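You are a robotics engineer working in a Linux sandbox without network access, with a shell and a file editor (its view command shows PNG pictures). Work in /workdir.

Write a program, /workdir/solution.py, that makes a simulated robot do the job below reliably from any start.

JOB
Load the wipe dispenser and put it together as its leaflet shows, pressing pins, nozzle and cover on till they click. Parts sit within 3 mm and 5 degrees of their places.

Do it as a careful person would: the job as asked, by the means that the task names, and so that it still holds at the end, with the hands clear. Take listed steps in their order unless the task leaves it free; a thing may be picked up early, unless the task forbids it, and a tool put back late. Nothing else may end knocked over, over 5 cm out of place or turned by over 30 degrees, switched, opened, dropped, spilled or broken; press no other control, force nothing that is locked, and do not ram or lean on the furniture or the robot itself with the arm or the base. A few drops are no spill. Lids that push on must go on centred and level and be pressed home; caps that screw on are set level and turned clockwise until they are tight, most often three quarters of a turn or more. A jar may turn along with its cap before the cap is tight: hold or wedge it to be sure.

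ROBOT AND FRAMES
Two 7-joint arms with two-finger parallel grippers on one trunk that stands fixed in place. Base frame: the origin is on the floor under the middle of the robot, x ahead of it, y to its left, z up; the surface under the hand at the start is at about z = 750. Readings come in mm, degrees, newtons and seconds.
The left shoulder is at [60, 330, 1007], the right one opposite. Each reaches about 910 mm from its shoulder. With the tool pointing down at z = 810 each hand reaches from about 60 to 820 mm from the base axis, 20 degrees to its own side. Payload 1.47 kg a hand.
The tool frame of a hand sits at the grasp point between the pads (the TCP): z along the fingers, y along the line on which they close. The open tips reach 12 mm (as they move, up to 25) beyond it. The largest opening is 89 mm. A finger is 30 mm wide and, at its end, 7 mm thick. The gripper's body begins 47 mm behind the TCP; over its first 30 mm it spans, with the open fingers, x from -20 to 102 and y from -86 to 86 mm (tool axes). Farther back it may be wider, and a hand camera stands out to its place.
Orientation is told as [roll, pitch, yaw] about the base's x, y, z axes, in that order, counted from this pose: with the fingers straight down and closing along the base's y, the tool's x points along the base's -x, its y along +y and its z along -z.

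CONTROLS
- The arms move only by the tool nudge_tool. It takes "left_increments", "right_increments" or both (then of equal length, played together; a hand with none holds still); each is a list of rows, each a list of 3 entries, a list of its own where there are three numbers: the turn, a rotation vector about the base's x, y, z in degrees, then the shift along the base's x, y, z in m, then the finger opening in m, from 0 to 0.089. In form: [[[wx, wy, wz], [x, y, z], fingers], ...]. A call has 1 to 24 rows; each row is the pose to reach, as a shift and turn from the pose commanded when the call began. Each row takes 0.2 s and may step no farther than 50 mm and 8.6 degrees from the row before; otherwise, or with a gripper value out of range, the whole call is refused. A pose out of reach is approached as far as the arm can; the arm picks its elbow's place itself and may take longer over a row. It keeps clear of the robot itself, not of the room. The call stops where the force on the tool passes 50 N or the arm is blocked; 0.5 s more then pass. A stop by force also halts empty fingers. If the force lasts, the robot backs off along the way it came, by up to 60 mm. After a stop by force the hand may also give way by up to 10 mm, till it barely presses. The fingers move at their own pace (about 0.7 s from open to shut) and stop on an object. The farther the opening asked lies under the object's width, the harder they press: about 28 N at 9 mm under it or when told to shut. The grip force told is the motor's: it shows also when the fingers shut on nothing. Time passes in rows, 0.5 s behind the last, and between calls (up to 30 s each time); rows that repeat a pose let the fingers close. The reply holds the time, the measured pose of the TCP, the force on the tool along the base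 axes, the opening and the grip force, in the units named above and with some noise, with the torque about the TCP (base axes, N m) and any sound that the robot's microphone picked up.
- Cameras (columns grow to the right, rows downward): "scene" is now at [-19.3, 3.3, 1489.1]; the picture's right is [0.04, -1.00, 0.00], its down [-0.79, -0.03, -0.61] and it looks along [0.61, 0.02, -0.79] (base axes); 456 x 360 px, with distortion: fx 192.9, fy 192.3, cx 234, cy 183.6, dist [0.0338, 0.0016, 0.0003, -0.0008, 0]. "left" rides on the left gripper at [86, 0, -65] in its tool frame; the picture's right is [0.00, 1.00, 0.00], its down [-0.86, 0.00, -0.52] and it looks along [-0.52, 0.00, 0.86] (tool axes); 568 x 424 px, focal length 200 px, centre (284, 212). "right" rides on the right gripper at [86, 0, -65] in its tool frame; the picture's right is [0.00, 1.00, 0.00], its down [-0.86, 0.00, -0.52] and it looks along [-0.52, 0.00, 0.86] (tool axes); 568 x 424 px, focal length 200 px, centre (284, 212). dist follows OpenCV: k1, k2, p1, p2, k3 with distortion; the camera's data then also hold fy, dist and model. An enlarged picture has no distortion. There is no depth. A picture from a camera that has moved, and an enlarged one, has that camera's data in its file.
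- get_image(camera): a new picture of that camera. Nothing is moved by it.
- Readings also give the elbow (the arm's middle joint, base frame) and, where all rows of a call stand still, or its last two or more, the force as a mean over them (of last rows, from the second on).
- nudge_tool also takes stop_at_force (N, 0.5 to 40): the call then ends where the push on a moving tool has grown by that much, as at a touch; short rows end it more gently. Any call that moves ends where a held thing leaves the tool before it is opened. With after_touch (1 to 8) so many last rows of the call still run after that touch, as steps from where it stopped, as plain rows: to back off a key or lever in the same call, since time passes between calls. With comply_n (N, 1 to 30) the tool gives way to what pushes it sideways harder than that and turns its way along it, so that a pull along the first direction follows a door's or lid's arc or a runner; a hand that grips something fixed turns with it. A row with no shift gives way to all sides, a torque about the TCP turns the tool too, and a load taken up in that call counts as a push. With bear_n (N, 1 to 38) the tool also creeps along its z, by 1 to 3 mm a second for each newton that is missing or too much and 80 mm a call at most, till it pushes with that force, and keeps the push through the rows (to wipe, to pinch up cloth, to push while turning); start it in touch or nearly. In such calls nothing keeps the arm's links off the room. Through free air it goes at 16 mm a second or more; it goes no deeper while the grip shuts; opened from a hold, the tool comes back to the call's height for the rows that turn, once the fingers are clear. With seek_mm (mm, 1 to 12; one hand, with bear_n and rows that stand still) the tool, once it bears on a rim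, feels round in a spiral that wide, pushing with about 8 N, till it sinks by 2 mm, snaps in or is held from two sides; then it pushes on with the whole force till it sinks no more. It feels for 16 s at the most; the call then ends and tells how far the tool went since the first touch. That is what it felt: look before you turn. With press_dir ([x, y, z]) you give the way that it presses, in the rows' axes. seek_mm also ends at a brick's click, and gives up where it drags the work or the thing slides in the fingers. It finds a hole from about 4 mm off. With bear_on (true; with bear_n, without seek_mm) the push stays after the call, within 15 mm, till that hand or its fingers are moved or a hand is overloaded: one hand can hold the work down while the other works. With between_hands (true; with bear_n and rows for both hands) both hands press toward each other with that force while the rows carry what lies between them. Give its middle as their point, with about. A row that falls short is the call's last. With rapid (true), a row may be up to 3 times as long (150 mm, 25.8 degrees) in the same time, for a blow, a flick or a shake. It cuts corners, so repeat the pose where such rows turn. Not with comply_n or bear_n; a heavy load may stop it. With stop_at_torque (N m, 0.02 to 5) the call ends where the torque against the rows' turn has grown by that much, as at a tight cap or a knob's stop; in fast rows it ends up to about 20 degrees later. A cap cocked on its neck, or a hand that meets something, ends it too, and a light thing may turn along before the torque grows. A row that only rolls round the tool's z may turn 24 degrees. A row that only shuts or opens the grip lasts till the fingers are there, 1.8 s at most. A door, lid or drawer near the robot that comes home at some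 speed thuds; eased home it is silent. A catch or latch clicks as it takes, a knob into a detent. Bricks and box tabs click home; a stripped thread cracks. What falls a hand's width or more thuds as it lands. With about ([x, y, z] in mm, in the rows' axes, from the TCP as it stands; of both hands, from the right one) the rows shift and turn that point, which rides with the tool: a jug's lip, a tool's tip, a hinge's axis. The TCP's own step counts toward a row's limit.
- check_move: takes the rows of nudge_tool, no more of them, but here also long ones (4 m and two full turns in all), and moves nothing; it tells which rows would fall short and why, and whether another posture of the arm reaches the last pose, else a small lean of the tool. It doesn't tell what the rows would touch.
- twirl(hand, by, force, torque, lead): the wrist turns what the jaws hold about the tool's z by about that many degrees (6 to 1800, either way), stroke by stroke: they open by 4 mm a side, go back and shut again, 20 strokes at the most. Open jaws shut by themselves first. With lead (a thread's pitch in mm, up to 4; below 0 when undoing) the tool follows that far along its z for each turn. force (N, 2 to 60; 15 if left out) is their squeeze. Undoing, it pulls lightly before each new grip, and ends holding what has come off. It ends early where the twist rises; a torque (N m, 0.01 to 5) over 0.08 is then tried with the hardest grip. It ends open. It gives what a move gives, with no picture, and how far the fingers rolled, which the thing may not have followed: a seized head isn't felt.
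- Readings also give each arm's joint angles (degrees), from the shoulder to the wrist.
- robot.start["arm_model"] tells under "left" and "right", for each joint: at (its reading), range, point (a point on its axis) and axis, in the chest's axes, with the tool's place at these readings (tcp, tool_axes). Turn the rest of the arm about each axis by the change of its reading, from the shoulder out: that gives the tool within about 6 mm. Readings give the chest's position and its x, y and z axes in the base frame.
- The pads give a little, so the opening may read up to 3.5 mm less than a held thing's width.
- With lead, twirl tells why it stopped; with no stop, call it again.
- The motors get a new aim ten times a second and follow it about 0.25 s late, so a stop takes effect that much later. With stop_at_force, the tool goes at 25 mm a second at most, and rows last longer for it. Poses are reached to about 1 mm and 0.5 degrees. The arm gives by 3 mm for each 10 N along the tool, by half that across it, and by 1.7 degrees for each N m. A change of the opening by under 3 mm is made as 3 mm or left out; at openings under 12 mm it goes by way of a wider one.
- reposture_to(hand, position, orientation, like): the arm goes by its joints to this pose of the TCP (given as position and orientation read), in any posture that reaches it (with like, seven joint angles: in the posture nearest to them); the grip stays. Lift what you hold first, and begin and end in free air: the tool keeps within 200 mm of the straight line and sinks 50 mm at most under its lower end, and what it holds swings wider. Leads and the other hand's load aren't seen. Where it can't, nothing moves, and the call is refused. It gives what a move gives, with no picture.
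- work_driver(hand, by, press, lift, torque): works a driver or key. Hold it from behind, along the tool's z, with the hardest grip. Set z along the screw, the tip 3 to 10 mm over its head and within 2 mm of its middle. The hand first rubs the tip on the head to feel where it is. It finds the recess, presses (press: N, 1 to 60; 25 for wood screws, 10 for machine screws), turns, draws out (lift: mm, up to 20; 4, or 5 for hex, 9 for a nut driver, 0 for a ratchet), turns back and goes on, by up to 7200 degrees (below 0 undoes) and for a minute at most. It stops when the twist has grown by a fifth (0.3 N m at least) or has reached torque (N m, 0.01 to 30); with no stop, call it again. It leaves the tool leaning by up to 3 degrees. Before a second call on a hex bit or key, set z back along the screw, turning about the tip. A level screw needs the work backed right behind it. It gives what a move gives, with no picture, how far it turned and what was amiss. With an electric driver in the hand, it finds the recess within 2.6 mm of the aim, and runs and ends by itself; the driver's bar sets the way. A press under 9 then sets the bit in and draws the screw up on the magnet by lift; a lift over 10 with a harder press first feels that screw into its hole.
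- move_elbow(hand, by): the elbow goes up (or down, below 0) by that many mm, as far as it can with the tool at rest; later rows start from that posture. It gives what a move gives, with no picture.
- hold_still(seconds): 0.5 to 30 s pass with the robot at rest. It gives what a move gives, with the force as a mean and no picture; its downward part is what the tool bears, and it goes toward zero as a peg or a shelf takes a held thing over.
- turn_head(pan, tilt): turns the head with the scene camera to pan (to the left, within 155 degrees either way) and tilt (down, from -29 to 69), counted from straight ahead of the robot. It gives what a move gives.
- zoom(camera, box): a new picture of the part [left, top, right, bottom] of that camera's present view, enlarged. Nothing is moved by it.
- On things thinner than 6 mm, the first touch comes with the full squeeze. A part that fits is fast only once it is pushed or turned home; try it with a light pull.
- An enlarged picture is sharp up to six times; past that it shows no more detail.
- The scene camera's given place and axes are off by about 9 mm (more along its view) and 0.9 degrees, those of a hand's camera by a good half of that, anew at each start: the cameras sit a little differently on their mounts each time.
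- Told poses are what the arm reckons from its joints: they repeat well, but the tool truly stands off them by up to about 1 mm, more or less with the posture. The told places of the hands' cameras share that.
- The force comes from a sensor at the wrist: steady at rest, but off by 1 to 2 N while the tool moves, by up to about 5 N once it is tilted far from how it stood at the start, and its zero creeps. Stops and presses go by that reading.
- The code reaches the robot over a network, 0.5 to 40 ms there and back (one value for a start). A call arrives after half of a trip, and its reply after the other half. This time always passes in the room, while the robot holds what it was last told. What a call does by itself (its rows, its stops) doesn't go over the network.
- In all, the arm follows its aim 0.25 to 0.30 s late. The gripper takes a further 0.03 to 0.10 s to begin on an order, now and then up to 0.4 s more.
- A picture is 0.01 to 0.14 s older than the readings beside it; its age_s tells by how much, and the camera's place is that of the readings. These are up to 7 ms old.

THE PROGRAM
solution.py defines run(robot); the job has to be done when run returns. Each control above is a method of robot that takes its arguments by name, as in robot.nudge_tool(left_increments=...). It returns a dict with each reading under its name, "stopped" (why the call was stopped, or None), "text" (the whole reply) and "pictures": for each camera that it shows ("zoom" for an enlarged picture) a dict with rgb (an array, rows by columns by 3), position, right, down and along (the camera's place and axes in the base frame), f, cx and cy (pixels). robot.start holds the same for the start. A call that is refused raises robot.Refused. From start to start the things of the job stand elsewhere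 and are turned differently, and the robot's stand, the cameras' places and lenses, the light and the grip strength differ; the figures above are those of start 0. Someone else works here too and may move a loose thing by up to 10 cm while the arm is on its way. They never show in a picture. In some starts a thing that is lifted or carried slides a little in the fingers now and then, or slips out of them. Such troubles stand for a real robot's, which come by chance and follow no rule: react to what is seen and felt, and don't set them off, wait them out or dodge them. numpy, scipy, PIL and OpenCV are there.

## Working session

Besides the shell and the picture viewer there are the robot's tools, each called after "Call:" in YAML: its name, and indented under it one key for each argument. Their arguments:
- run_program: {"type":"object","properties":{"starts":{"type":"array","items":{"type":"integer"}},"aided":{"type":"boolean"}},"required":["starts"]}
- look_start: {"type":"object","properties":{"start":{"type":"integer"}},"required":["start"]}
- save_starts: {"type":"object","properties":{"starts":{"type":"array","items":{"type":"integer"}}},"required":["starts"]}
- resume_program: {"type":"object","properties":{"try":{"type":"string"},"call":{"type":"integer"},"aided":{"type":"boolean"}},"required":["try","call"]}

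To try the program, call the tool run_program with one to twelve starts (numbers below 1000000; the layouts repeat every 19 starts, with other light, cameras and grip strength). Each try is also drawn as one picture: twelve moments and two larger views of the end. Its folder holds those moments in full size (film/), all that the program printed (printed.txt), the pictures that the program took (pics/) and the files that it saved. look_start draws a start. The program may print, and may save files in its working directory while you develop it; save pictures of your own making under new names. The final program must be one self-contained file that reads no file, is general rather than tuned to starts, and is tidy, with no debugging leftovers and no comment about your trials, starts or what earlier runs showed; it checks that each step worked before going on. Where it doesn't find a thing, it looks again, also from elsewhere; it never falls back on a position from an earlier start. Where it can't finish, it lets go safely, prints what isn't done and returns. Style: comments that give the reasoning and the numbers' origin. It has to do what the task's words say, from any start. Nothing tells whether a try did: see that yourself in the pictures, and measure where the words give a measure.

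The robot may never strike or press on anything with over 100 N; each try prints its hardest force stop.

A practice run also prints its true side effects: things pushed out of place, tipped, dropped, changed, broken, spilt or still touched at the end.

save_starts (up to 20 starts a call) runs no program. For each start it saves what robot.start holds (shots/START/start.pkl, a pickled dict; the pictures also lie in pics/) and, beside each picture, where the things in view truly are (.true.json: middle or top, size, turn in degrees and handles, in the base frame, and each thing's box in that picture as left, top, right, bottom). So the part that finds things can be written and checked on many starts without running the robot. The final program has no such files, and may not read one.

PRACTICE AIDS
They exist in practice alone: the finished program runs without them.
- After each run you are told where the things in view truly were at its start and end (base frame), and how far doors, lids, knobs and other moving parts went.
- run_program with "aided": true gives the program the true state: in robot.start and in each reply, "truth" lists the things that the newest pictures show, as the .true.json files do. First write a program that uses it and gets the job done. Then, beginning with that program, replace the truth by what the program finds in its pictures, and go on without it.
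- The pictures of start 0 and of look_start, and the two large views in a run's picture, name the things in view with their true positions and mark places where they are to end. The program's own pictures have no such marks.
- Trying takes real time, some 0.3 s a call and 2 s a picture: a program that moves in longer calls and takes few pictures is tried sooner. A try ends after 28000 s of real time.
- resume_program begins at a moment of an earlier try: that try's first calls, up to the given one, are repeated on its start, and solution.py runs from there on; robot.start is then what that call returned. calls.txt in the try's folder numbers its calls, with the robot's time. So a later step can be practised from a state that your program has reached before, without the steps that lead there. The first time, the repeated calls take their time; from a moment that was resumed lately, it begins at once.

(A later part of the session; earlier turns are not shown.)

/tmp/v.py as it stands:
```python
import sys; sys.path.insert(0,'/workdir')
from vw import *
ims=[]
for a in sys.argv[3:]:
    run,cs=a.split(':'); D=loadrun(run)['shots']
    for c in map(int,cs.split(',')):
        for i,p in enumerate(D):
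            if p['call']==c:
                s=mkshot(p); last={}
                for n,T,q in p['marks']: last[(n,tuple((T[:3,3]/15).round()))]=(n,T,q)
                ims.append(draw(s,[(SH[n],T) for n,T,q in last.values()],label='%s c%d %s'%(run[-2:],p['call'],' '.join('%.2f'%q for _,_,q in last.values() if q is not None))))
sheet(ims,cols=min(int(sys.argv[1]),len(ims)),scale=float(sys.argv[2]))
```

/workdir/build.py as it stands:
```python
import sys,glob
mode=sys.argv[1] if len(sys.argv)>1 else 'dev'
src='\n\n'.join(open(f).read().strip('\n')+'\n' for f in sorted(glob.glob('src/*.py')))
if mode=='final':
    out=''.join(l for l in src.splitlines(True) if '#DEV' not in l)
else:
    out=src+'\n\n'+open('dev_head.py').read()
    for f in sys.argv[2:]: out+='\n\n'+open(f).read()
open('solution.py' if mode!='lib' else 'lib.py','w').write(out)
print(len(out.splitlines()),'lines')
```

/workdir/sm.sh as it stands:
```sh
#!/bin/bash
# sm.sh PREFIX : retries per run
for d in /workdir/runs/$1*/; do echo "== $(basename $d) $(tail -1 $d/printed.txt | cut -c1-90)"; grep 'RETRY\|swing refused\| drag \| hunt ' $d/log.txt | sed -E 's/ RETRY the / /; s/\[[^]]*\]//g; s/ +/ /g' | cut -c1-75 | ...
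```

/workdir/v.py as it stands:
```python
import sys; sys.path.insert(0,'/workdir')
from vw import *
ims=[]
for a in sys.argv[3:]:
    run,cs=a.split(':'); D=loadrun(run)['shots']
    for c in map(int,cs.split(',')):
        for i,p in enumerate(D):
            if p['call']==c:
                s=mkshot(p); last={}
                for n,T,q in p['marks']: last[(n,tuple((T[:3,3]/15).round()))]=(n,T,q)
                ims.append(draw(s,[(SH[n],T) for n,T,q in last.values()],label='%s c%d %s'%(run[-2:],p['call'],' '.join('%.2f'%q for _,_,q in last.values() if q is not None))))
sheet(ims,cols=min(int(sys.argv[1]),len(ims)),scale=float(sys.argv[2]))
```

```bash
cd /workdir; ./sm.sh 047; cat lg.sh tr.sh
```

```text
== 047_start171 DONE

== 047_start172 FAILED at 11 Retry(Retry('the nozzle is not where it was'))
 523 nozzle slipped out of the fingers; 540 hunt nozzle None 0.0 3; 548 nozzle is not where it was; 567 hunt nozzle None 0.0 3; 575 nozzle is not where it was; 594 hunt nozzle None 0.0 3; 653 hunt nozzle None 0.0 3; 662 hunt nozzle None 0.0 3; 671 hunt nozzle None 0.0 3; 671 RETRY no nozzle is to be seen; 711 nozzle is not where it was; 726 hunt nozzle None 0.0 3; 764 nozzle is not where it was; 779 hunt nozzle None 0.0 3;
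== 047_start173 DONE
 444 corner pin is not where it was; 457 hunt corner pin None 0.0 3;
== 047_start174 DONE
 314 swing refused ; 386 swing refused ; 463 swing refused ;
== 047_start175 DONE
 88 wipe refill is not where it was; 173 side window slipped out of the fingers; 801 nozzle cover does not sit right;
== 047_start176 DONE
 223 side window slipped out of the fingers; 258 swing refused ; 292 fingers missed the lid; 541 drag corner pin ; 548 corner pin lies where the fingers do not fit; 563 RETRY no grasp on the corner pin holds good at a close look; 577 hunt corner pin 1.0 3; 604 corner pin slipped out of the fingers; 701 nozzle slipped out of the fingers; 718 nozzle slipped out of the fingers; 735 nozzle slipped out of the fingers;
== 047_start177 DONE
 303 lid slipped out of the fingers; 319 hunt lid 0.99 3; 319 drag lid ; 326 lid lies where the fingers do not fit; 341 hunt lid 1.0 3; 344 drag lid ; 351 lid lies where the fingers do not fit; 526 swing refused ; 586 corner pin is not where it was;
== 047_start178 DONE
 311 corner pin is not where it was;
== 047_start179 DONE
 156 side window slipped out of the fingers;
== 047_start180 DONE
 114 wipe refill slipped out of the fingers; 414 corner pin is not where it was; 430 corner pin slipped out of the fingers; 444 hunt corner pin 0.96 3; 550 swing refused ;
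== 047_start181 DONE
 308 corner pin slipped out of the fingers;
== 047_start182 DONE
 201 lid slipped out of the fingers; 293 corner pin slipped out of the fingers; 460 corner pin is not where it was;
#!/bin/bash
# lg.sh RUN [from to] : log without the move trace
f=$(ls -d /workdir/runs/$1*/log.txt | tail -1)
if [ -n "$2" ]; then awk -v a=$2 -v b=${3:-99999} '$1+0>=a && $1+0<=b || $1+0==0' $f | cut -c1-${W:-170}; else grep -v '     \. ' $f | cut -c1-${W:-150}; fi
#!/bin/bash
# tr.sh RUN from to : compact trace
f=$(ls -d /workdir/runs/$1*/log.txt | tail -1)
awk -v a=$2 -v b=$3 '$1+0>=a && $1+0<=b' $f | sed -E 's/      \. / /; s/\{.stop_at_force.: /f/; s/\((right|left) hand\)//; s/the force on the tool changed.*measured one/touch/; s/the force on the tool changed.*$/touch/; s/; the commanded pose.*one//; s/stopped in row/stop/; s/ +/ /g' | { if [ -z "$Q" ]; then sed -E 's/ q \[[^]]*\]//'; else cat; fi; } | cut -c1-${W:-150}
```

```bash
cd /workdir; awk '/STATE 11/{f=1} f' runs/047_start175/log.txt | cut -c1-200 | grep -v " press " | head -150
```

```text
 614 STATE 11
 614 pick nozzle right [317.0 -291.4 796.8 | -0.0 0.0 -41.2] 38 54 3
 615      . l 0 reposture [349.4 349.8 1039.5 | -0.1 0.2 -89.9] F [0.1 0.2 0. ] w 0.0 22.9 q [-6, -37, 1, 138, 1, 80, 86] 
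 616      . l 3  [349.6 349.7 1039.7 | -0.1 0.2 -90.0] F [ 0.01  0.26 -0.05] w 0.0 23.1 q [-6, -37, 1, 138, 1, 80, 86] 
 617      . r 0 reposture [316.9 -290.9 896.4 | -0.2 -0.1 -41.4] F [-0.2  0.1  0.4] w 0.0 22.4 q [10, -39, -2, 163, -1, 57, -129] 
 618      . r 3  [317.0 -290.9 896.5 | -0.2 -0.1 -41.4] F [-0.27  0.1   0.28] w 53.5 0.0 q [10, -39, -2, 163, -1, 57, -129] 
 619 far [317.3 -291.0 762.8 | -0.0 -0.0 -90.0] 1.0
 620      . r 4  [316.6 -291.3 825.2 | -0.1 -0.1 -38.9] F [ 0.03  0.07 -0.13] w 53.5 0.0 q [11, -28, -3, 169, -2, 39, -131] 
 621 near [317.2 -291.0 763.2 | -0.0 -0.0 -90.0] 0.99
 622      . r 3  [316.8 -291.2 817.7 | -0.1 -0.1 -38.9] F [-0.32 -0.02  0.21] w 53.5 0.0 q [11, -26, -3, 170, -2, 37, -131] 
 623      . r 7 {'stop_at_force': 4.0} [317.6 -291.2 797.2 | -0.1 -0.1 -38.9] F [-0.6  0.1  0.2] w 53.5 0.0 q [11, -21, -3, 170, -3, 31, -130] 
 624      . r 4  [317.7 -291.2 797.5 | 0.3 0.1 -38.9] F [-0.3   0.16  0.91] w 34.4 3.6 q [12, -21, -4, 171, -2, 31, -131] 
 624 gripped 34.4 3.6 [-0.47  0.25 -0.38]
 625      . r 6  [317.0 -291.3 836.8 | 0.3 0.2 -38.9] F [-0.4  -0.07  0.22] w 34.4 3.7 q [12, -30, -4, 168, -2, 42, -131] 
 626      . r 3  [316.9 -290.9 859.8 | 0.3 0.2 -38.9] F [-0.62  0.    0.3 ] w 34.4 3.6 q [12, -35, -4, 167, -2, 48, -131] 
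 627      . r 0 reposture [535.2 -61.2 917.9 | -0.4 0.0 -30.1] F [-0.4 -0.2  0. ] w 34.0 3.7 q [28, 17, 2, 103, -1, 60, -120] 
 628      . r 3  [535.2 -61.7 918.2 | -0.3 -0.1 -30.2] F [-0.39  0.    0.  ] w 34.0 4.2 q [28, 17, 2, 103, -1, 60, -120] 
 629 in hand [0.15 0.14 1.03] [-0.02  0.14 -0.  ] 0.93
 630 track [500.9 -45.2 763.8 | 0.0 0.0 -89.9] 0.71 1
 631      . r 4  [501.4 -45.7 897.3 | 0.2 0.1 -29.8] F [-0.49  0.15  0.  ] w 36.4 8.8 q [30, 14, 4, 111, -1, 55, -117] 
 632 in hand [-0.51  0.14  1.69] [ 0.09 -1.09  0.  ] 0.9
 633 track [500.9 -44.6 764.1 | -0.0 0.0 -89.9] 0.69 2
 634      . r 3  [501.0 -44.9 891.8 | 0.2 1.2 -29.8] F [-0.36 -0.11  0.02] w 36.8 10.1 q [29, 15, 4, 110, 0, 55, -118] 
 634 aligned (0, 0) [ 0.37 -0.13  0.21]
 635      . r 5 {'stop_at_force': 3} [501.2 -45.0 887.4 | 0.2 1.2 -29.8] F [-0.3  0.   0.5] w 36.8 10.1 q [29, 16, 4, 111, 0, 54, -118] stopped in row 5 (right hand): the force on the tool changed by 
 635 lowered nozzle True 7.39 [-0.3  0.   0.5]
 636      . r 3 {'stop_at_force': 5} [501.2 -45.0 887.3 | 0.2 1.3 -29.8] F [-0.8  0.   0.5] w 36.8 10.2 q [29, 16, 4, 111, 0, 54, -118] stopped in row 3 (right hand): the force on the tool changed by 
 636 lowered nozzle True 7.29 [-0.8  0.   0.5]
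 637      . r 4  [501.5 -44.9 898.2 | 0.2 1.2 -29.8] F [-0.4  -0.05  0.05] w 36.8 9.3 q [29, 15, 4, 110, 0, 56, -118] 
 638      . r 4  [536.1 -65.3 922.1 | -0.1 1.0 -29.8] F [-0.3  -0.11  0.2 ] w 36.8 9.9 q [26, 17, 3, 103, 0, 61, -121] 
 639 in hand [-0.41  0.14  1.28] [ 0.1  -1.15  0.  ] 0.94
 640 track [501.1 -49.3 763.8 | 0.0 0.0 -89.9] 0.7 1
 641      . r 4  [502.0 -49.8 897.4 | 0.2 1.2 -29.8] F [-0.54  0.14 -0.02] w 36.8 10.0 q [28, 14, 4, 111, 0, 55, -118] 
 642 in hand [-0.4   0.17  1.29] [ 0.14 -1.24  0.  ] 0.94
 643 track [501.1 -48.2 764.0 | -0.0 0.0 -89.9] 0.68 2
 644      . r 3  [501.4 -48.7 891.0 | 0.2 1.2 -29.8] F [-0.43  0.03 -0.05] w 36.8 10.0 q [28, 15, 4, 111, 0, 54, -118] 
 644 aligned (0, 0) [ 0.25 -0.09  0.53]
 645      . r 5 {'stop_at_force': 3} [501.7 -48.5 887.3 | 0.2 1.2 -29.8] F [-0.3 -0.1  0.4] w 36.8 10.0 q [28, 15, 4, 111, 0, 54, -118] stopped in row 4 (right hand): the force on the tool changed by 
 645 lowered nozzle True 7.77 [-0.3 -0.1  0.4]
 646      . r 3 {'stop_at_force': 5} [501.6 -48.5 887.3 | 0.2 1.2 -29.8] F [-0.5  0.   0.6] w 36.8 10.0 q [28, 15, 4, 111, 0, 54, -118] stopped in row 3 (right hand): the force on the tool changed by 
 646 lowered nozzle True 7.77 [-0.5  0.   0.6]
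 647      . r 4  [501.4 -48.9 897.6 | 0.2 1.2 -29.8] F [-0.46 -0.06  0.17] w 36.8 9.7 q [28, 14, 4, 110, 0, 55, -118] 
 648      . r 4  [536.2 -68.5 921.5 | -0.0 1.5 -30.2] F [-0.31 -0.12  0.24] w 36.8 10.2 q [25, 17, 3, 103, 0, 61, -122] 
 649 in hand [0.38 0.11 0.36] [ 0.13 -0.2   0.  ] 0.9
 650 track [501.4 -53.4 763.9 | 0.0 0.0 -89.9] 0.66 1
 651      . r 4  [502.0 -54.6 896.3 | 0.0 0.3 -29.9] F [-0.47  0.06 -0.05] w 36.8 9.7 q [28, 14, 5, 112, -1, 55, -117] 
 652 in hand [-0.34  0.18  1.22] [ 0.12 -1.43  0.  ] 0.94
 653 track [501.4 -53.2 763.7 | 0.0 0.0 -89.9] 0.66 2
 654      . r 3  [502.1 -55.7 891.5 | -0.0 1.4 -29.9] F [-0.46 -0.07 -0.08] w 36.8 10.0 q [27, 15, 5, 111, 0, 55, -118] 
 654 aligned (1, 0) [-0.16 -0.19 -0.29]
 655      . r 5 {'stop_at_force': 3} [502.5 -55.3 887.3 | -0.0 1.4 -29.9] F [-0.6 -0.1  0.6] w 36.8 10.1 q [27, 15, 5, 112, 0, 54, -118] stopped in row 4 (right hand): the force on the tool changed by
 655 lowered nozzle True 8.09 [-0.6 -0.1  0.6]
 656      . r 3 {'stop_at_force': 5} [502.5 -55.6 887.3 | 0.2 1.4 -29.9] F [-0.7  0.2  0.7] w 36.8 10.2 q [27, 15, 5, 112, 0, 54, -119] stopped in row 3 (right hand): the force on the tool changed by 
 656 lowered nozzle True 8.09 [-0.7  0.2  0.7]
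 657      . r 3  [502.1 -56.1 897.0 | 0.2 1.4 -29.9] F [-0.4  -0.03  0.3 ] w 36.8 10.4 q [27, 14, 5, 111, 0, 55, -119] 
 658      . r 4  [536.4 -74.4 921.4 | 0.1 1.7 -29.8] F [-0.3  -0.18  0.21] w 36.8 9.7 q [24, 16, 4, 104, 0, 61, -122] 
 659 in hand [0.36 0.12 0.34] [ 0.08 -0.31  0.  ] 0.91
 660 track [501.5 -57.9 763.9 | 0.0 0.0 -90.0] 0.67 1
 661      . r 4  [501.8 -59.1 896.5 | 0.2 0.6 -29.8] F [-0.43  0.02 -0.04] w 36.8 9.4 q [26, 14, 5, 112, -1, 54, -118] 
 662 in hand [-0.37  0.17  1.16] [ 0.11 -1.47  0.  ] 0.94
 663 track [501.4 -56.6 763.3 | 0.1 0.0 -90.0] 0.65 2
 664      . r 3  [501.9 -55.0 890.8 | -0.1 1.5 -29.8] F [-0.39  0.04  0.23] w 36.8 9.7 q [26, 15, 6, 111, 0, 55, -118] 
 664 aligned (-1, 0) [ 0.03 -0.22 -0.05]
 665      . r 5 {'stop_at_force': 3} [502.3 -55.0 887.2 | -0.1 1.4 -29.8] F [-0.6 -0.1  0.4] w 36.8 9.5 q [26, 15, 6, 111, 0, 54, -118] stopped in row 4 (right hand): the force on the tool changed by 
 665 lowered nozzle True 8.45 [-0.6 -0.1  0.4]
 666      . r 3 {'stop_at_force': 5} [502.2 -55.0 887.2 | -0.1 1.5 -29.8] F [-0.7 -0.1  1.1] w 36.8 9.1 q [26, 15, 6, 111, 0, 54, -118] stopped in row 3 (right hand): the force on the tool changed by 
 666 lowered nozzle True 8.45 [-0.7 -0.1  1.1]
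 667      . r 3  [501.6 -55.3 896.6 | -0.1 1.4 -29.8] F [-0.48  0.    0.12] w 36.8 10.5 q [26, 14, 6, 111, 0, 56, -118] 
 668      . r 4  [535.7 -77.3 920.8 | 0.3 1.7 -30.2] F [-0.27 -0.14  0.23] w 36.8 10.1 q [23, 16, 4, 104, 0, 60, -122] 
 669 in hand [-0.41  0.14  1.15] [ 0.08 -1.41  0.  ] 0.94
 670 track [501.0 -61.4 763.6 | 0.0 0.0 -89.9] 0.64 1
 671      . r 4  [501.4 -61.7 896.8 | 0.3 1.7 -30.3] F [-0.53  0.12  0.02] w 36.8 10.2 q [25, 13, 6, 112, 0, 55, -119] 
 672 in hand [-0.38  0.19  1.16] [ 0.1  -1.48  0.  ] 0.95
 673 track [501.0 -60.6 764.0 | -0.0 0.0 -89.9] 0.61 2
 674      . r 3  [503.6 -61.1 891.8 | 0.3 1.7 -29.8] F [-0.32 -0.01 -0.03] w 36.8 10.1 q [25, 14, 6, 112, 0, 54, -120] 
 674 aligned (0, 1) [ 0.06 -0.12 -0.43]
 675      . r 5 {'stop_at_force': 3} [503.9 -60.9 887.2 | 0.3 1.7 -29.8] F [-0.2 -0.1  0.7] w 36.8 10.3 q [25, 15, 6, 112, 0, 54, -119] stopped in row 4 (right hand): the force on the tool changed by 
 675 lowered nozzle True 7.83 [-0.2 -0.1  0.7]
 676      . r 3 {'stop_at_force': 5} [503.9 -60.9 887.2 | 0.3 1.7 -29.8] F [-0.5 -0.1  0.4] w 36.8 9.7 q [25, 15, 6, 112, 0, 54, -119] stopped in row 3 (right hand): the force on the tool changed by a
 676 lowered nozzle True 7.83 [-0.5 -0.1  0.4]
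 677      . r 4  [503.5 -61.3 897.5 | 0.3 1.6 -29.8] F [-0.44  0.01  0.13] w 36.8 9.7 q [25, 14, 6, 112, 0, 55, -120] 
 678      . r 4  [536.2 -81.7 921.7 | -0.1 1.4 -30.2] F [-0.38 -0.1   0.29] w 36.8 10.3 q [23, 16, 5, 105, 0, 61, -122] 
 679 in hand [0.37 0.13 0.25] [ 0.05 -0.35  0.  ] 0.91
 680 track [501.3 -65.3 763.9 | 0.0 0.0 -89.9] 0.65 1
 681      . r 4  [502.4 -66.8 895.9 | 0.0 0.3 -29.9] F [-0.41 -0.05  0.18] w 36.8 9.5 q [25, 13, 6, 113, -2, 54, -118] 
 682 in hand [0.33 0.14 0.21] [ 0.1  -0.05  0.  ] 0.91
 683 track [501.3 -64.2 763.8 | 0.0 -0.0 -89.9] 0.59 2
 684      . r 3  [500.1 -65.5 890.5 | 0.0 0.3 -29.9] F [-0.3   0.08  0.17] w 36.8 9.9 q [25, 13, 6, 114, -2, 53, -118] 
 684 aligned (0, -1) [-0.14 -0.48 -0.16]
 685      . r 5 {'stop_at_force': 3} [500.4 -65.5 887.3 | -0.1 0.3 -29.9] F [-0.3 -0.2  0.5] w 36.8 10.1 q [25, 14, 6, 114, -2, 53, -118] stopped in row 4 (right hand): the force on the tool changed b
 685 lowered nozzle True 8.96 [-0.3 -0.2  0.5]
 686      . r 3 {'stop_at_force': 5} [500.3 -65.7 887.1 | 0.2 0.2 -29.9] F [-0.3  0.1  0.8] w 36.8 10.5 q [25, 13, 6, 114, -2, 52, -118] stopped in row 3 (right hand): the force on the tool changed by
 686 lowered nozzle True 8.76 [-0.3  0.1  0.8]
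 687      . r 3  [499.6 -66.3 896.4 | 0.2 0.2 -29.9] F [-0.46 -0.08  0.27] w 36.8 9.8 q [25, 12, 6, 114, -1, 54, -118] 
 688      . r 4  [536.4 -85.9 920.4 | -0.2 -0.0 -30.0] F [-0.25 -0.13  0.38] w 36.8 9.9 q [22, 15, 5, 106, -2, 59, -122] 
 689 in hand [0.1  0.14 0.55] [0.05 0.51 0.  ] 0.92
 690 track [501.2 -70.3 763.9 | 0.0 0.0 -89.9] 0.63 1
 691      . r 4  [501.1 -70.5 897.1 | 0.1 -0.5 -30.1] F [-0.57  0.03  0.07] w 36.8 10.0 q [24, 12, 7, 114, -2, 54, -118] 
 692 in hand [0.15 0.19 0.52] [ 0.02  0.52 -0.  ] 0.94
 693 track [501.2 -69.3 763.8 | 0.0 0.0 -89.9] 0.58 2
 694      . r 3  [503.4 -72.8 890.2 | 0.0 -0.5 -30.1] F [-0.31 -0.01  0.12] w 36.8 10.3 q [24, 13, 7, 114, -2, 53, -118] 
 694 aligned (1, 1) [0.09 0.12 0.45]
 695      . r 5 {'stop_at_force': 3} [503.5 -72.5 887.0 | 0.0 -0.5 -30.1] F [-0.3 -0.2  0.5] w 36.8 9.9 q [24, 13, 7, 114, -2, 52, -118] stopped in row 4 (right hand): the force on the tool changed by
 695 lowered nozzle True 8.35 [-0.3 -0.2  0.5]
 696      . r 3 {'stop_at_force': 5} [503.5 -72.5 886.8 | 0.0 -0.5 -30.1] F [-0.5 -0.2  0.7] w 36.8 10.0 q [24, 13, 7, 114, -2, 52, -118] stopped in row 3 (right hand): the force on the tool changed b
 696 lowered nozzle True 8.15 [-0.5 -0.2  0.7]
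 697      . r 3  [503.5 -72.7 896.5 | 0.0 -0.5 -30.1] F [-0.35 -0.11  0.26] w 36.8 9.8 q [24, 12, 7, 114, -2, 54, -118] 
 698      . r 4  [535.8 -90.8 920.8 | 0.0 -0.5 -29.6] F [-0.24 -0.12  0.38] w 36.8 9.6 q [22, 14, 6, 107, -2, 59, -122] 
 699 in hand [0.08 0.17 0.6 ] [ 0.05  0.78 -0.  ] 0.91
 700 track [501.2 -74.2 763.6 | 0.0 0.0 -89.9] 0.63 1
 701      . r 4  [501.2 -75.4 896.4 | -0.0 -0.4 -29.6] F [-0.45  0.11  0.04] w 36.8 9.7 q [23, 12, 7, 115, -2, 54, -119] 
 702 in hand [0.12 0.18 0.59] [ 0.06  0.83 -0.  ] 0.92
 703 track [501.2 -73.3 763.7 | -0.0 0.0 -89.9] 0.56 2
 704      . r 3  [499.2 -72.5 891.0 | 0.2 -0.9 -30.1] F [-0.35 -0.01  0.21] w 36.8 9.7 q [24, 12, 7, 116, -3, 52, -117] 
 704 aligned (-1, -1) [ 0.16 -0.08 -0.58]
 705      . r 5 {'stop_at_force': 3} [499.2 -72.3 887.0 | 0.2 -0.9 -30.1] F [-0.2  0.1  0.8] w 36.8 9.9 q [24, 12, 7, 116, -3, 52, -117] stopped in row 4 (right hand): the force on the tool changed by
 705 lowered nozzle True 8.58 [-0.2  0.1  0.8]
 706      . r 3 {'stop_at_force': 5} [499.2 -72.4 887.0 | 0.2 -0.9 -30.1] F [-0.6 -0.2  0.8] w 36.8 10.1 q [24, 12, 7, 116, -3, 52, -117] stopped in row 3 (right hand): the force on the tool changed b
 706 lowered nozzle True 8.58 [-0.6 -0.2  0.8]
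 707      . r 3  [498.8 -72.5 896.3 | 0.2 -0.9 -30.1] F [-0.36  0.01  0.37] w 36.8 10.0 q [24, 11, 7, 115, -3, 53, -117] 
 708      . r 4  [536.1 -94.7 920.7 | 0.1 -0.6 -29.6] F [-0.28 -0.09  0.38] w 36.8 10.1 q [21, 14, 6, 108, -2, 58, -122] 
 709 in hand [0.07 0.19 0.68] [ 0.02  1.1  -0.  ] 0.93
 710 track [501.2 -79.1 763.9 | 0.0 0.0 -89.9] 0.6 1
 711      . r 4  [501.1 -79.7 896.3 | -0.3 -0.8 -29.7] F [-0.46  0.07  0.23] w 36.8 10.1 q [23, 11, 8, 115, -3, 54, -118] 
 712 in hand [0.03 0.13 0.67] [0.07 1.09 0.  ] 0.93
 713 track [501.2 -78.2 763.4 | 0.0 -0.0 -89.9] 0.57 2
 714      . r 3  [498.9 -80.9 890.7 | -0.1 -1.3 -29.7] F [-0.29  0.04  0.13] w 36.8 10.1 q [23, 11, 8, 117, -3, 52, -118] 
 714 aligned (1, -1) [ 0.2  -0.46  0.12]
 715      . r 5 {'stop_at_force': 3} [499.6 -81.0 881.7 | -0.1 -1.3 -29.7] F [-0.3  0.   0.1] w 36.8 9.3 q [23, 12, 8, 117, -4, 51, -118] 
 715 lowered nozzle False 2.88 [-0.3  0.   0.1]
 716      . r 4  [499.7 -81.0 881.8 | -0.1 -1.3 -30.2] F [-0.37  0.01  0.46] w 46.4 0.0 q [23, 12, 7, 117, -4, 51, -118] 
 717      . r 7  [499.7 -81.1 952.0 | -0.1 -1.2 -30.2] F [-0.59  0.03  0.5 ] w 46.4 0.0 q [22, 7, 8, 111, -2, 61, -118] 
 718 in case [0.8 -2.3 80.7 | 1.2 1.0 60.0] 0.71
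 719      . r 4  [498.9 -81.1 904.5 | -0.1 0.1 -39.8] F [-0.3   0.17  0.1 ] w 0.0 21.3 q [22, 10, 8, 115, -2, 55, -110] 
 720      . r 3  [498.9 -80.3 894.3 | 0.0 0.1 -39.8] F [-0.32  0.1   0.36] w 0.0 21.5 q [22, 11, 8, 116, -2, 53, -109] 
 721      . r 7 {'stop_at_force': 3.0} [499.0 -80.2 883.4 | -0.1 0.2 -39.8] F [-0.7  0.1  1.3] w 0.0 21.7 q [22, 12, 8, 116, -2, 52, -109] stopped in row 7 (right hand): the force on the tool changed 
 722      . r 3  [499.2 -80.2 883.4 | 0.0 0.2 -39.8] F [-1.57 -0.75  4.23] w 0.0 21.7 q [22, 12, 8, 116, -2, 52, -109] 
 723      . r 3  [499.1 -80.2 883.4 | 0.3 0.1 -39.8] F [-0.82  0.09  6.46] w 0.0 21.2 q [22, 12, 8, 116, -2, 51, -109] 
 724      . r 3  [499.0 -80.2 883.4 | 0.4 -0.0 -39.8] F [-0.5  -0.55  9.03] w 0.0 21.6 q [22, 12, 8, 117, -2, 51, -109] 
 725      . r 3  [499.0 -80.3 883.3 | 0.6 0.1 -39.8] F [-1.37 -0.11 11.81] w 0.0 21.7 q [22, 12, 8, 117, -2, 51, -110] 
 726      . r 3  [499.0 -80.4 883.3 | 0.7 -0.0 -39.8] F [-1.42 -0.93 14.61] w 0.0 21.0 q [22, 12, 8, 117, -2, 50, -110] 
 727      . r 3  [498.9 -80.4 883.3 | 0.9 -0.0 -39.9] F [-1.24 -1.7  17.35] w 0.0 21.4 q [22, 12, 8, 117, -2, 50, -109] 
 728      . r 3  [499.0 -80.4 883.3 | 1.1 -0.0 -39.8] F [-2.05 -1.26 20.22] w 0.0 21.7 q [22, 12, 8, 117, -2, 50, -110] 
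 729      . r 3  [498.9 -80.5 883.2 | 1.3 0.0 -39.8] F [-1.06 -0.35 22.58] w 0.0 21.9 q [22, 11, 8, 118, -1, 50, -110] 
 730      . r 3  [498.7 -80.6 883.2 | 1.5 -0.1 -39.8] F [-0.57 -0.85 25.49] w 0.0 21.6 q [22, 11, 8, 118, -1, 49, -110] 
 731      . r 3  [498.7 -80.6 883.2 | 1.6 -0.1 -39.8] F [-1.88 -1.83 28.87] w 0.0 21.6 q [22, 11, 8, 118, -1, 49, -110] 
 732      . r 3  [498.7 -80.6 883.2 | 1.7 -0.1 -39.9] F [-1.81 -2.65 31.89] w 0.0 21.8 q [22, 11, 8, 118, -1, 49, -110] 
 733      . r 3  [498.5 -80.7 883.1 | 2.0 -0.2 -39.8] F [-1.35 -2.17 34.22] w 0.0 21.5 q [22, 11, 8, 118, -1, 49, -110] 
 734      . r 3  [498.6 -80.7 883.1 | 2.0 -0.1 -39.8] F [-2.77 -3.2  37.63] w 0.0 22.0 q [22, 11, 8, 118, -1, 49, -110] 
 735      . r 3  [498.6 -80.7 883.1 | 2.3 -0.1 -39.8] F [-2.31 -2.65 40.05] w 0.0 21.2 q [22, 11, 8, 119, -1, 48, -110] 
```

```bash
cd /workdir; python3 build.py lib; python3 v.py 3 1.0 047_start175:630,633,640,713,718,629; for d in runs/047*/ runs/043*/; do echo $(basename $d) $(grep " track " $d/log.txt | awk '{printf "%s ", $(NF-1)}'); done
```

```text
2222 lines
047_start171 0.99 1.0 1.0 1.0 1.0 0.95 1.0 1.0 1.0 0.98 0.94 1.0 0.85 0.86 1.0 1.0 1.0 1.0 0.96 1.0 0.95 0.94
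047_start172 1.0 1.0 0.99 1.0 1.0 0.95 0.99 1.0 1.0 1.0 0.93 1.0 1.0 0.98 1.0 1.0 0.9 0.91
047_start173 1.0 1.0 1.0 1.0 1.0 1.0 0.99 0.99 1.0 0.98 1.0 1.0 1.0 0.87 1.0 0.99 0.99 1.0 1.0 1.0 1.0 1.0
047_start174 1.0 1.0 1.0 0.99 0.96 0.97 0.93 1.0 0.99 1.0 1.0 0.99 0.85 0.44 1.0 1.0 1.0 1.0 1.0 0.97 1.0 1.0
047_start175 1.0 0.99 1.0 0.99 1.0 0.91 0.97 0.97 0.96 0.98 0.96 0.96 0.96 0.98 0.97 0.98 0.96 0.97 0.89 0.98 0.98 1.0 0.94 0.95 0.99 1.0 1.0 1.0 1.0 1.0 0.71 0.69 0.7 0.68 0.66 0.66 0.67 0.65 0.64 0.61 0.65 0.59 0.63 0.58 0.63 0.56 0.6 0.57 0.59 0.98 1.0 0.97 0.99 0.96 0.99 0.95 0.99 1.0 1.0 1.0 1.0
047_start176 1.0 0.99 0.99 0.99 1.0 0.98 0.96 0.98 0.95 0.97 0.98 1.0 0.99 1.0 0.99 0.99 1.0 1.0 1.0 1.0 0.98 1.0 1.0 0.99
047_start177 1.0 0.99 1.0 1.0 0.97 0.93 1.0 1.0 0.99 0.99 0.96 0.97 0.97 0.98 0.97 0.97 0.97 0.97 0.99 0.98 0.98 0.98 1.0 1.0 1.0 0.99 0.99 1.0 1.0 1.0 1.0 1.0
047_start178 1.0 1.0 1.0 1.0 1.0 1.0 0.99 0.99 1.0 1.0 0.99 1.0 1.0 1.0 1.0 0.99 1.0 1.0 1.0 1.0 1.0 1.0
047_start179 1.0 1.0 1.0 1.0 1.0 1.0 0.96 0.97 1.0 1.0 1.0 1.0 1.0 0.97 1.0 1.0 1.0 1.0 1.0 1.0 1.0 1.0
047_start180 1.0 1.0 1.0 1.0 1.0 0.92 1.0 0.98 1.0 1.0 1.0 0.98 1.0 0.98 1.0 1.0 0.99 0.99 1.0 1.0 1.0 1.0
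047_start181 0.99 0.98 0.98 1.0 1.0 0.99 0.99 0.98 0.83 1.0 0.99 1.0 1.0 0.96 1.0 0.98 1.0 1.0 1.0 0.99 1.0 1.0
047_start182 1.0 1.0 1.0 1.0 1.0 1.0 1.0 1.0 0.99 0.99 0.98 0.99 0.91 0.92 0.99 1.0 0.97 0.97 0.98 0.99 0.95 0.98
043_start152 1.0 1.0 1.0 1.0 1.0 1.0 1.0 1.0 1.0 0.89 0.9 0.95 0.93 0.95 0.99 1.0 1.0 1.0 1.0 0.99 0.84 0.98
043_start154 1.0 1.0 1.0 0.99 1.0 1.0 0.99 0.96 0.92 1.0 0.99 0.98 1.0 1.0 1.0 1.0 0.9 0.93
043_start155 1.0 1.0 1.0 1.0 0.98 1.0 0.97 1.0 0.99 1.0 0.99 1.0 0.97 1.0 0.97 1.0 0.99 1.0 0.96 0.98 1.0 0.99 1.0 0.99 1.0 1.0 0.99 1.0 1.0 1.0 1.0 0.99
043_start156 1.0 1.0 1.0 1.0 1.0 1.0 0.98 0.98 0.97 0.98 0.98 1.0 1.0 1.0 0.99 1.0 1.0 1.0 0.99 1.0 0.99 1.0 1.0 1.0 1.0 1.0
043_start157 1.0 1.0 1.0 1.0 1.0 0.99 0.99 1.0 1.0 1.0 0.99 1.0 0.98 0.98 1.0 1.0
043_start161 1.0 1.0 1.0 1.0 1.0 0.99 0.99 0.97 0.99 1.0 0.99 1.0 0.99 0.99 1.0 1.0 0.98 1.0 0.99 0.99 1.0 1.0
043_start164 1.0 1.0 1.0 1.0 0.99 1.0 1.0 1.0 1.0 1.0 0.99 0.99 0.98 1.0 1.0 1.0 0.98 0.99 1.0 1.0 0.98 0.99
043_start165 1.0 1.0 1.0 1.0 0.98 0.98 1.0 1.0 1.0 1.0 1.0 0.99 0.94 0.92 1.0 1.0 1.0 1.0 1.0 1.0 1.0 1.0
043_start166 1.0 1.0 0.99 1.0 1.0 0.99 1.0 0.98 1.0 1.0 1.0 1.0 1.0 0.9 1.0 1.0 0.94 0.95 1.0 1.0 1.0 1.0
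043_start168 1.0 1.0 1.0 1.0 1.0 1.0 1.0 0.98 1.0 0.97 0.99 1.0 1.0 0.98 1.0 1.0 1.0 1.0 1.0 0.98 0.99 0.99
043_start169 1.0 1.0 1.0 1.0 1.0 1.0 1.0 1.0 1.0 0.99 0.95 0.97 0.99 0.99 1.0 0.98 1.0 0.99 0.98 0.91 1.0 1.0
043_start170 1.0 1.0 1.0 1.0 0.89 0.9 1.0 1.0 1.0 0.97 0.99 0.99 0.86 0.88 0.98 1.0 0.98 1.0 1.0 1.0 1.0 1.0
```

View /workdir/pics/m1.png

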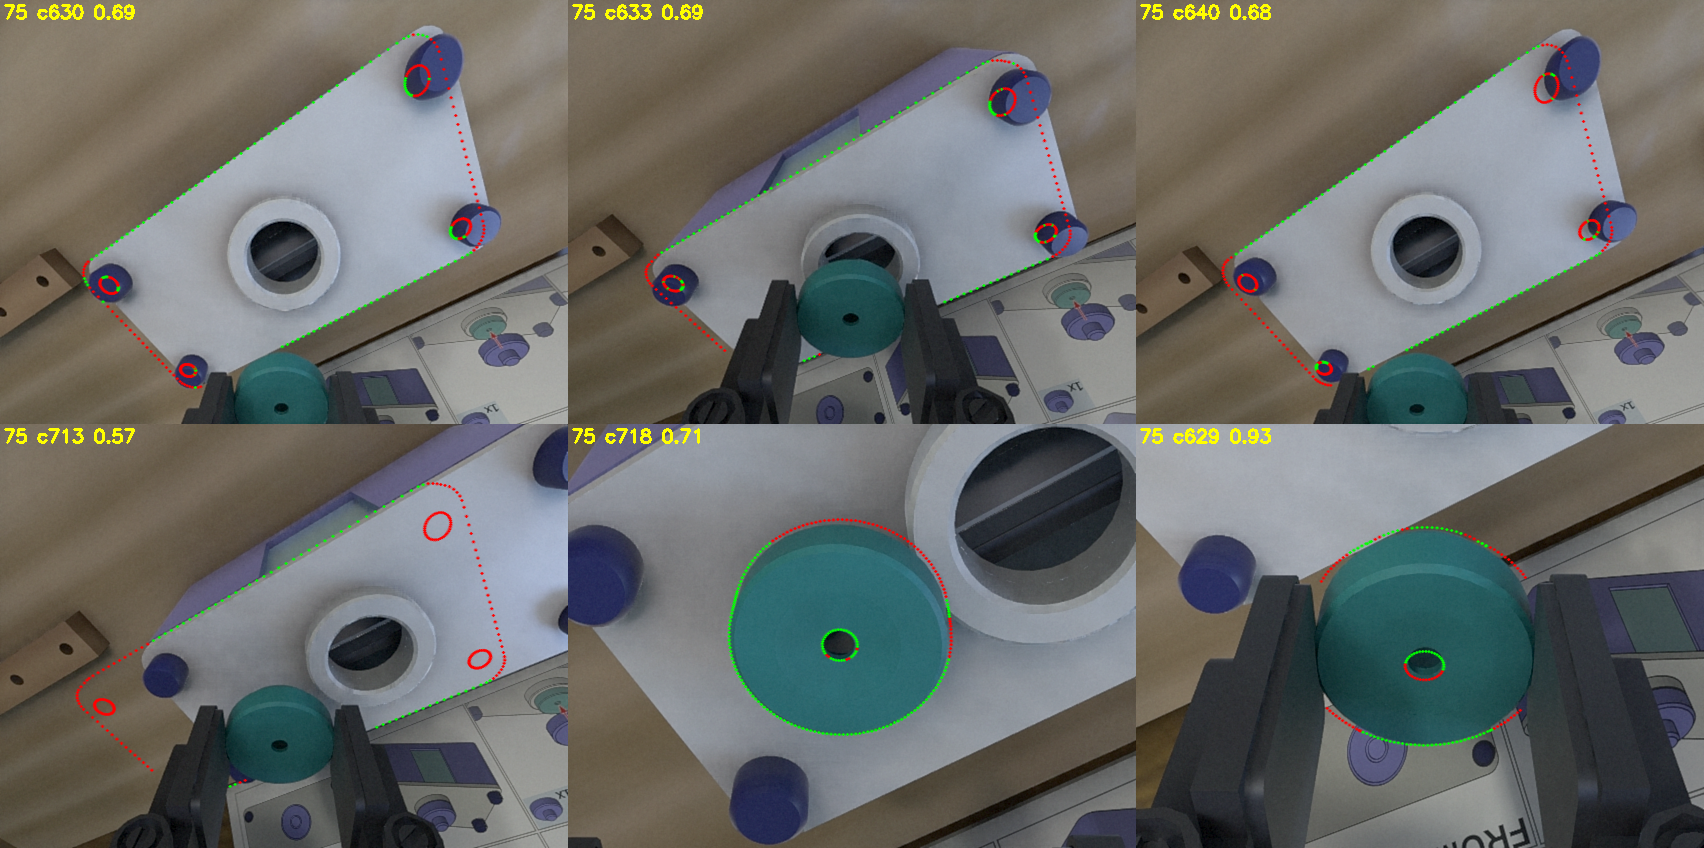

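```bash
cd /workdir; W=150 ./tr.sh 047_start172 512 550; echo; W=150 ./tr.sh 047_start176 690 756; python3 v.py 3 0.8 047_start172:527,548,575
```

```text
 512 l 3 [349.9 350.0 1039.8 | -0.1 0.2 -90.2] F [ 0.5 -0.17 -0.55] w 0.0 22.8 
 513 r 0 reposture [403.4 -188.3 896.0 | -0.2 -0.2 -90.9] F [ 0. -0.1 0.5] w 0.0 22.7 
 514 r 3 [403.3 -188.3 896.0 | -0.2 -0.2 -90.9] F [-0.23 0.04 0.49] w 54.1 0.1 
 515 far [403.0 -188.2 762.3 | -0.0 -0.0 -89.9] 1.0
 516 r 4 [402.9 -188.3 824.6 | 0.2 0.1 -85.8] F [0.17 0.23 0.09] w 54.1 0.1 
 517 near [403.1 -188.1 762.2 | -0.0 -0.1 -89.9] 0.98
 518 r 3 [403.0 -188.2 816.3 | 0.2 0.1 -85.8] F [-0.05 -0.15 0.57] w 54.1 0.0 
 519 r 7 f4.0} [403.3 -187.9 796.3 | 0.2 0.1 -85.8] F [-0.5 0.2 0.4] w 54.1 0.1 
 520 r 4 [403.3 -187.9 796.4 | 0.1 0.1 -85.8] F [-0.52 0.07 0.67] w 34.7 4.3 
 520 gripped 34.7 4.3 [-0.15 -0.19 -0.28]
 521 r 6 [402.9 -187.5 836.4 | 0.2 0.1 -85.8] F [-0.39 0.02 0.41] w 34.7 3.6 
 522 r 3 [403.1 -187.9 859.9 | 0.2 0.1 -85.8] F [-0.53 0.01 0.72] w 34.7 3.4 
 523 r 0 reposture [575.2 -98.1 910.6 | -0.9 0.3 -56.5] F [-1. 0. 0.3] w 33.3 0.1 stopped : the held thing left the tool
 523 RETRY the nozzle slipped out of the fingers
 524 r 2 [575.5 -98.7 941.6 | -0.6 0.3 -56.7] F [-0.5 0.1 0. ] w 33.3 0.1 
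 525 r 0 reposture [638.7 -127.7 960.5 | -0.1 12.2 -25.1] F [-0.2 0.3 1.1] w 33.3 0.0 
 526 r 3 [638.6 -127.9 960.6 | -0.2 12.1 -25.2] F [-0.12 0.26 0.97] w 33.3 0.0 
 528 in case [2.7 -5.6 79.8 | -0.2 -0.2 0.0] 0.19
 529 in case [-0.8 2.2 82.5 | -0.2 -0.3 0.0] 0.24
 530 in case [-0.0 2.1 84.6 | -0.0 -0.2 -0.0] 0.21
 531 spot nozzle [501.2 -117.5 762.1 | -0.0 0.0 -89.9] 0.48
 532 r 0 reposture [565.6 -93.8 979.9 | -0.1 -13.9 -25.0] F [-0.5 -0.1 0.4] w 33.3 0.1 
 533 r 3 [565.9 -94.0 980.0 | -0.1 -13.9 -25.0] F [-0.51 -0.14 0.49] w 33.3 0.1 
 535 r 0 reposture [579.1 -89.0 979.3 | -0.1 -14.0 -114.9] F [-0.6 -0.5 0.5] w 33.3 0.0 
 536 r 3 [579.0 -88.7 979.3 | -0.1 -14.0 -115.0] F [-0.48 -0.25 0.35] w 33.3 0.0 
 538 r 0 reposture [545.4 -162.9 966.1 | -0.2 11.9 -114.9] F [0. 0.2 0.8] w 33.3 0.1 
 539 r 3 [545.6 -162.8 965.9 | -0.2 11.8 -114.9] F [-0.06 0.38 0.81] w 33.3 0.0 
 540 hunt nozzle [574.93 -98.42 797.17] None 0.0 3
 541 r 0 reposture [599.5 -269.9 1050.9 | 0.3 11.9 -25.1] F [0. 0.4 0.4] w 33.3 0.2 
 542 r 3 [599.5 -269.9 1051.0 | 0.2 11.9 -25.2] F [-0.06 0.53 0.53] w 33.3 0.0 
 543 spot nozzle [499.5 -121.3 762.1 | 0.0 -0.0 -89.9] 0.9
 543 found nozzle [499.5 -121.3 762.1 | 0.0 -0.0 -89.9]
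 543 pick nozzle left [499.4 -121.3 796.0 | -0.0 0.0 17.1] 38 54 3
 544 r 0 reposture [350.2 -350.1 1040.1 | 0.1 -0.2 90.0] F [-0.3 -0.1 0.4] w 33.3 0.2 
 545 r 3 [350.4 -350.0 1040.2 | 0.1 -0.2 90.1] F [-0.23 -0.03 0.45] w 33.3 0.0 
 546 l 0 reposture [499.3 -121.5 896.5 | 0.0 -0.0 17.1] F [ 0.7 -0.3 -0.2] w 0.0 22.8 
 547 l 3 [499.4 -121.1 896.2 | 0.1 -0.0 17.2] F [ 0.65 -0.24 -0.51] w 54.1 0.1 
 548 far [496.9 -118.2 762.1 | 0.0 -0.0 -89.9] 0.38
 548 RETRY the nozzle is not where it was
 549 l 3 [500.0 -121.2 939.1 | 0.1 -0.0 17.2] F [ 0.6 -0.5 -0.6] w 54.1 0.0 
 550 l 0 reposture [349.8 350.6 1039.6 | -0.2 -0.1 -89.9] F [ 0.4 -0.3 -0.3] w 54.1 0.0 

 690 r 0 reposture [349.8 -350.6 1040.5 | 0.0 -0.1 90.1] F [ 0.8 -0.6 0.5] w 0.0 22.5 
 691 r 3 [350.1 -350.3 1040.5 | 0.0 -0.1 90.1] F [ 0.85 -0.64 0.49] w 0.0 22.3 
 692 in case [-74.6 -29.1 61.6 | -0.0 -0.0 0.0] 1.0
 692 STATE 11
 692 pick nozzle left [522.9 -140.7 795.5 | 0.0 -0.0 131.2] 38 54 3
 693 l 0 reposture [522.0 -141.0 895.1 | -0.2 -0.1 131.2] F [-0.6 -0.8 -0.4] w 0.0 22.7 
 694 l 3 [522.8 -140.9 895.5 | -0.2 -0.1 131.2] F [-0.69 -0.5 -0.18] w 54.0 0.1 
 695 far [521.3 -140.6 761.5 | -0.0 0.0 -89.9] 0.95
 696 l 4 [521.5 -140.2 823.9 | 0.3 -0.1 134.0] F [-0.45 -0.92 -0.46] w 54.0 0.1 
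 697 near [521.3 -140.5 761.4 | -0.0 0.0 -89.9] 1.0
 698 l 3 [521.6 -140.6 815.9 | 0.3 -0.1 133.9] F [-0.71 -0.75 -0.19] w 54.0 0.2 
 699 l 7 f4.0} [521.2 -140.8 795.6 | 0.3 -0.1 134.0] F [-0.9 -0.6 0.1] w 54.0 0.0 
 700 l 4 [521.3 -140.5 794.7 | -0.1 0.3 133.9] F [-0.79 -0.76 0.43] w 36.0 0.6 stop 4 : the held thing left the tool
 700 gripped 36.0 0.6 [ 0.01 -0.05 0.93]
 701 l 6 [521.6 -140.5 834.9 | -0.1 0.5 133.9] F [-0.78 -0.63 -0.3 ] w 33.2 0.0 
 701 RETRY the nozzle slipped out of the fingers
 702 l 8 [521.3 -140.2 939.3 | -0.1 0.4 133.9] F [-1.1 -0.5 -0.2] w 33.2 0.1 
 703 l 0 reposture [349.7 350.0 1039.4 | -0.1 -0.1 -90.0] F [-0.7 -0.7 -0.2] w 33.2 0.0 
 704 l 3 [350.1 349.7 1039.5 | -0.1 -0.1 -90.1] F [-0.73 -0.7 -0.13] w 33.2 0.1 
 705 r 0 reposture [586.0 -169.8 961.0 | -0.2 12.1 -24.9] F [ 1.2 -0.8 0.2] w 0.0 22.4 
 706 r 3 [585.9 -170.1 960.9 | -0.3 12.1 -25.0] F [ 1.2 -0.8 0.38] w 0.0 23.2 
 707 spot nozzle [522.4 -141.4 761.6 | -0.0 -0.0 -89.9] 0.96
 707 found nozzle [522.4 -141.4 761.6 | -0.0 -0.0 -89.9]
 707 pick nozzle left [522.4 -141.4 795.5 | 0.0 0.0 128.3] 38 54 3
 708 r 0 reposture [349.7 -349.7 1040.2 | 0.1 -0.0 89.9] F [ 1. -0.8 0.5] w 0.0 22.7 
 709 r 3 [349.9 -349.6 1040.2 | 0.1 -0.0 89.9] F [ 1.01 -0.89 0.44] w 0.0 22.8 
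 710 l 0 reposture [521.9 -142.2 894.8 | 0.0 -0.0 128.4] F [-1.3 -0.2 -0.5] w 33.2 0.1 
 711 l 3 [522.1 -141.7 895.7 | 0.0 0.0 128.3] F [-0.68 -0.56 -0.23] w 54.0 0.0 
 712 far [521.8 -141.0 761.5 | -0.0 -0.0 -89.9] 0.96
 713 l 4 [521.1 -141.0 823.9 | 0.0 -0.1 122.2] F [-0.62 -0.89 -0.38] w 54.0 0.0 
 714 near [521.9 -141.0 761.8 | -0.0 -0.0 -89.9] 0.99
 715 l 3 [521.8 -140.4 815.4 | 0.0 0.0 122.2] F [-0.56 -0.89 -0.22] w 54.0 0.1 
 716 l 7 f4.0} [522.7 -141.0 795.6 | 0.0 -0.1 122.2] F [-1.1 -0.8 -0.1] w 54.0 0.0 
 717 l 4 [522.8 -141.2 796.5 | -0.1 0.1 122.2] F [-0.92 -0.55 0.57] w 34.8 9.0 stop 4 : the held thing left the tool
 717 gripped 34.8 9.0 [-0.94 0.24 -0.86]
 718 l 6 [522.8 -141.7 836.5 | -0.1 0.2 122.2] F [-0.92 -0.43 0.22] w 35.2 0.0 stop 6 : the held thing left the tool
 718 RETRY the nozzle slipped out of the fingers
 719 l 7 [522.3 -141.6 939.8 | -0.1 0.2 122.1] F [-0.9 -0.5 -0.7] w 32.5 0.0 
 720 l 0 reposture [349.9 349.9 1039.9 | 0.2 0.1 -89.8] F [-0.4 -0.7 -0.2] w 32.5 0.0 
 721 l 3 [349.9 349.9 1040.0 | 0.2 0.1 -90.0] F [-0.5 -0.66 -0.15] w 32.5 0.0 
 722 r 0 reposture [586.0 -170.4 960.3 | -0.0 11.9 -25.2] F [ 1.3 -0.9 0.4] w 0.0 22.9 
 723 r 3 [586.1 -170.5 960.4 | -0.0 11.9 -25.3] F [ 1.3 -0.99 0.37] w 0.0 22.7 
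 724 spot nozzle [523.7 -142.8 761.6 | -0.0 -0.0 -89.9] 0.93
 724 found nozzle [523.7 -142.8 761.6 | -0.0 -0.0 -89.9]
 724 pick nozzle left [523.7 -142.8 795.5 | 0.0 -0.0 139.7] 38 54 3
 725 r 0 reposture [350.1 -349.8 1040.3 | 0.0 -0.1 90.1] F [ 1.1 -1. 0.6] w 0.0 22.7 
 726 r 3 [350.1 -349.7 1040.3 | 0.0 -0.1 90.2] F [ 1.09 -0.93 0.55] w 0.0 22.3 
 727 l 0 reposture [523.3 -143.3 895.7 | 0.1 -0.0 139.8] F [-0.9 -0.5 0.3] w 32.5 0.1 
 728 l 3 [523.4 -143.2 895.8 | 0.0 0.0 139.8] F [-0.9 -0.53 -0.04] w 54.5 0.0 
 729 far [522.8 -142.8 761.5 | -0.0 0.0 -89.9] 0.98
 730 l 4 [522.6 -142.2 823.4 | 0.2 -0.0 135.3] F [-0.87 -0.88 -0.21] w 54.5 0.1 
 731 near [522.8 -142.7 761.3 | -0.0 0.0 -89.9] 0.98
 732 l 3 [523.1 -142.6 815.3 | 0.2 -0.0 135.3] F [-0.75 -0.77 -0.06] w 54.5 0.2 
 733 l 7 f4.0} [523.2 -142.3 795.8 | 0.2 -0.0 135.3] F [-0.9 -0.7 -0.2] w 54.5 0.0 
 734 l 4 [523.1 -142.2 796.0 | 0.1 0.0 135.3] F [-0.67 -0.58 0.25] w 34.4 4.2 stop 4 : the held thing left the tool
 734 gripped 34.4 4.2 [-0.3 -0.51 -0.37]
 735 l 6 [522.8 -142.5 836.3 | 0.1 0.1 135.3] F [-0.9 -0.5 0. ] w 35.6 0.0 stop 5 : the held thing left the tool
 735 RETRY the nozzle slipped out of the fingers
 736 l 7 [523.0 -142.1 939.8 | 0.1 0.1 135.2] F [-1.1 -0.5 -0.5] w 32.5 0.0 
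 737 l 0 reposture [349.7 350.5 1039.6 | 0.1 -0.2 -90.0] F [-0.8 -1. 0.5] w 32.5 0.1 
 738 l 3 [350.2 350.2 1039.8 | 0.0 -0.1 -90.1] F [-0.68 -0.82 0.17] w 32.5 0.1 
 739 r 0 reposture [587.1 -172.3 960.4 | -0.1 11.9 -25.1] F [ 1.3 -0.8 0.5] w 0.0 22.1 
 740 r 3 [587.1 -172.5 960.4 | -0.1 11.9 -25.2] F [ 1.32 -0.89 0.42] w 0.0 22.7 
 741 spot nozzle [523.7 -142.7 761.6 | -0.0 -0.0 -89.9] 0.93
 741 found nozzle [523.7 -142.7 761.6 | -0.0 -0.0 -89.9]
 741 pick nozzle left [523.7 -142.7 795.5 | 0.0 0.0 136.0] 38 54 3
 742 r 0 reposture [350.2 -349.7 1040.0 | 0.2 0.0 90.0] F [ 1. -0.9 0.6] w 0.0 22.4 
 743 r 3 [350.4 -349.7 1040.0 | 0.2 -0.0 90.1] F [ 1.1 -0.88 0.6 ] w 0.0 22.4 
 744 l 0 reposture [523.5 -142.8 895.5 | 0.0 0.0 135.7] F [-1.2 -1. 0.4] w 32.5 0.1 
 745 l 3 [523.5 -142.9 895.5 | 0.0 -0.0 136.0] F [-0.85 -0.84 -0.01] w 54.5 0.0 
 746 far [522.9 -142.4 761.4 | -0.0 -0.0 -89.9] 0.96
 747 l 4 [522.8 -141.9 823.4 | 0.0 -0.1 142.3] F [-0.71 -1.18 -0.68] w 54.5 0.0 
 748 near [522.9 -142.5 761.5 | -0.1 -0.0 -89.9] 0.99
 749 l 3 [523.5 -142.3 815.3 | 0.0 -0.1 142.3] F [-0.76 -0.95 -0.34] w 54.5 0.2 
 750 l 7 f4.0} [523.0 -142.6 795.7 | 0.0 -0.0 142.3] F [-0.9 -0.8 0.1] w 54.5 0.1 
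 751 l 4 [522.9 -142.6 795.9 | 0.0 -0.0 142.3] F [-0.77 -0.73 0.13] w 34.8 5.3 stop 4 : the held thing left the tool
 751 gripped 34.8 5.3 [ 0. 0.14 -0.27]
 752 l 6 [523.2 -142.7 835.9 | 0.0 -0.0 142.3] F [-0.93 -0.72 -0.11] w 34.4 3.9 
 753 l 9 [609.5 109.6 918.1 | 0.0 -0.1 179.7] F [-0.83 -0.45 0.02] w 34.4 3.9 
 754 in hand [ 0.12 -0.05 0.63] [ 0.03 -0.62 0.01] 0.91
 755 track [649.4 108.8 761.4 | -0.0 -0.0 -90.3] 0.98 1
 756 l 4 [648.8 109.1 894.1 | -0.1 0.8 179.7] F [-0.78 -0.96 -0.13] w 37.2 15.1 
```

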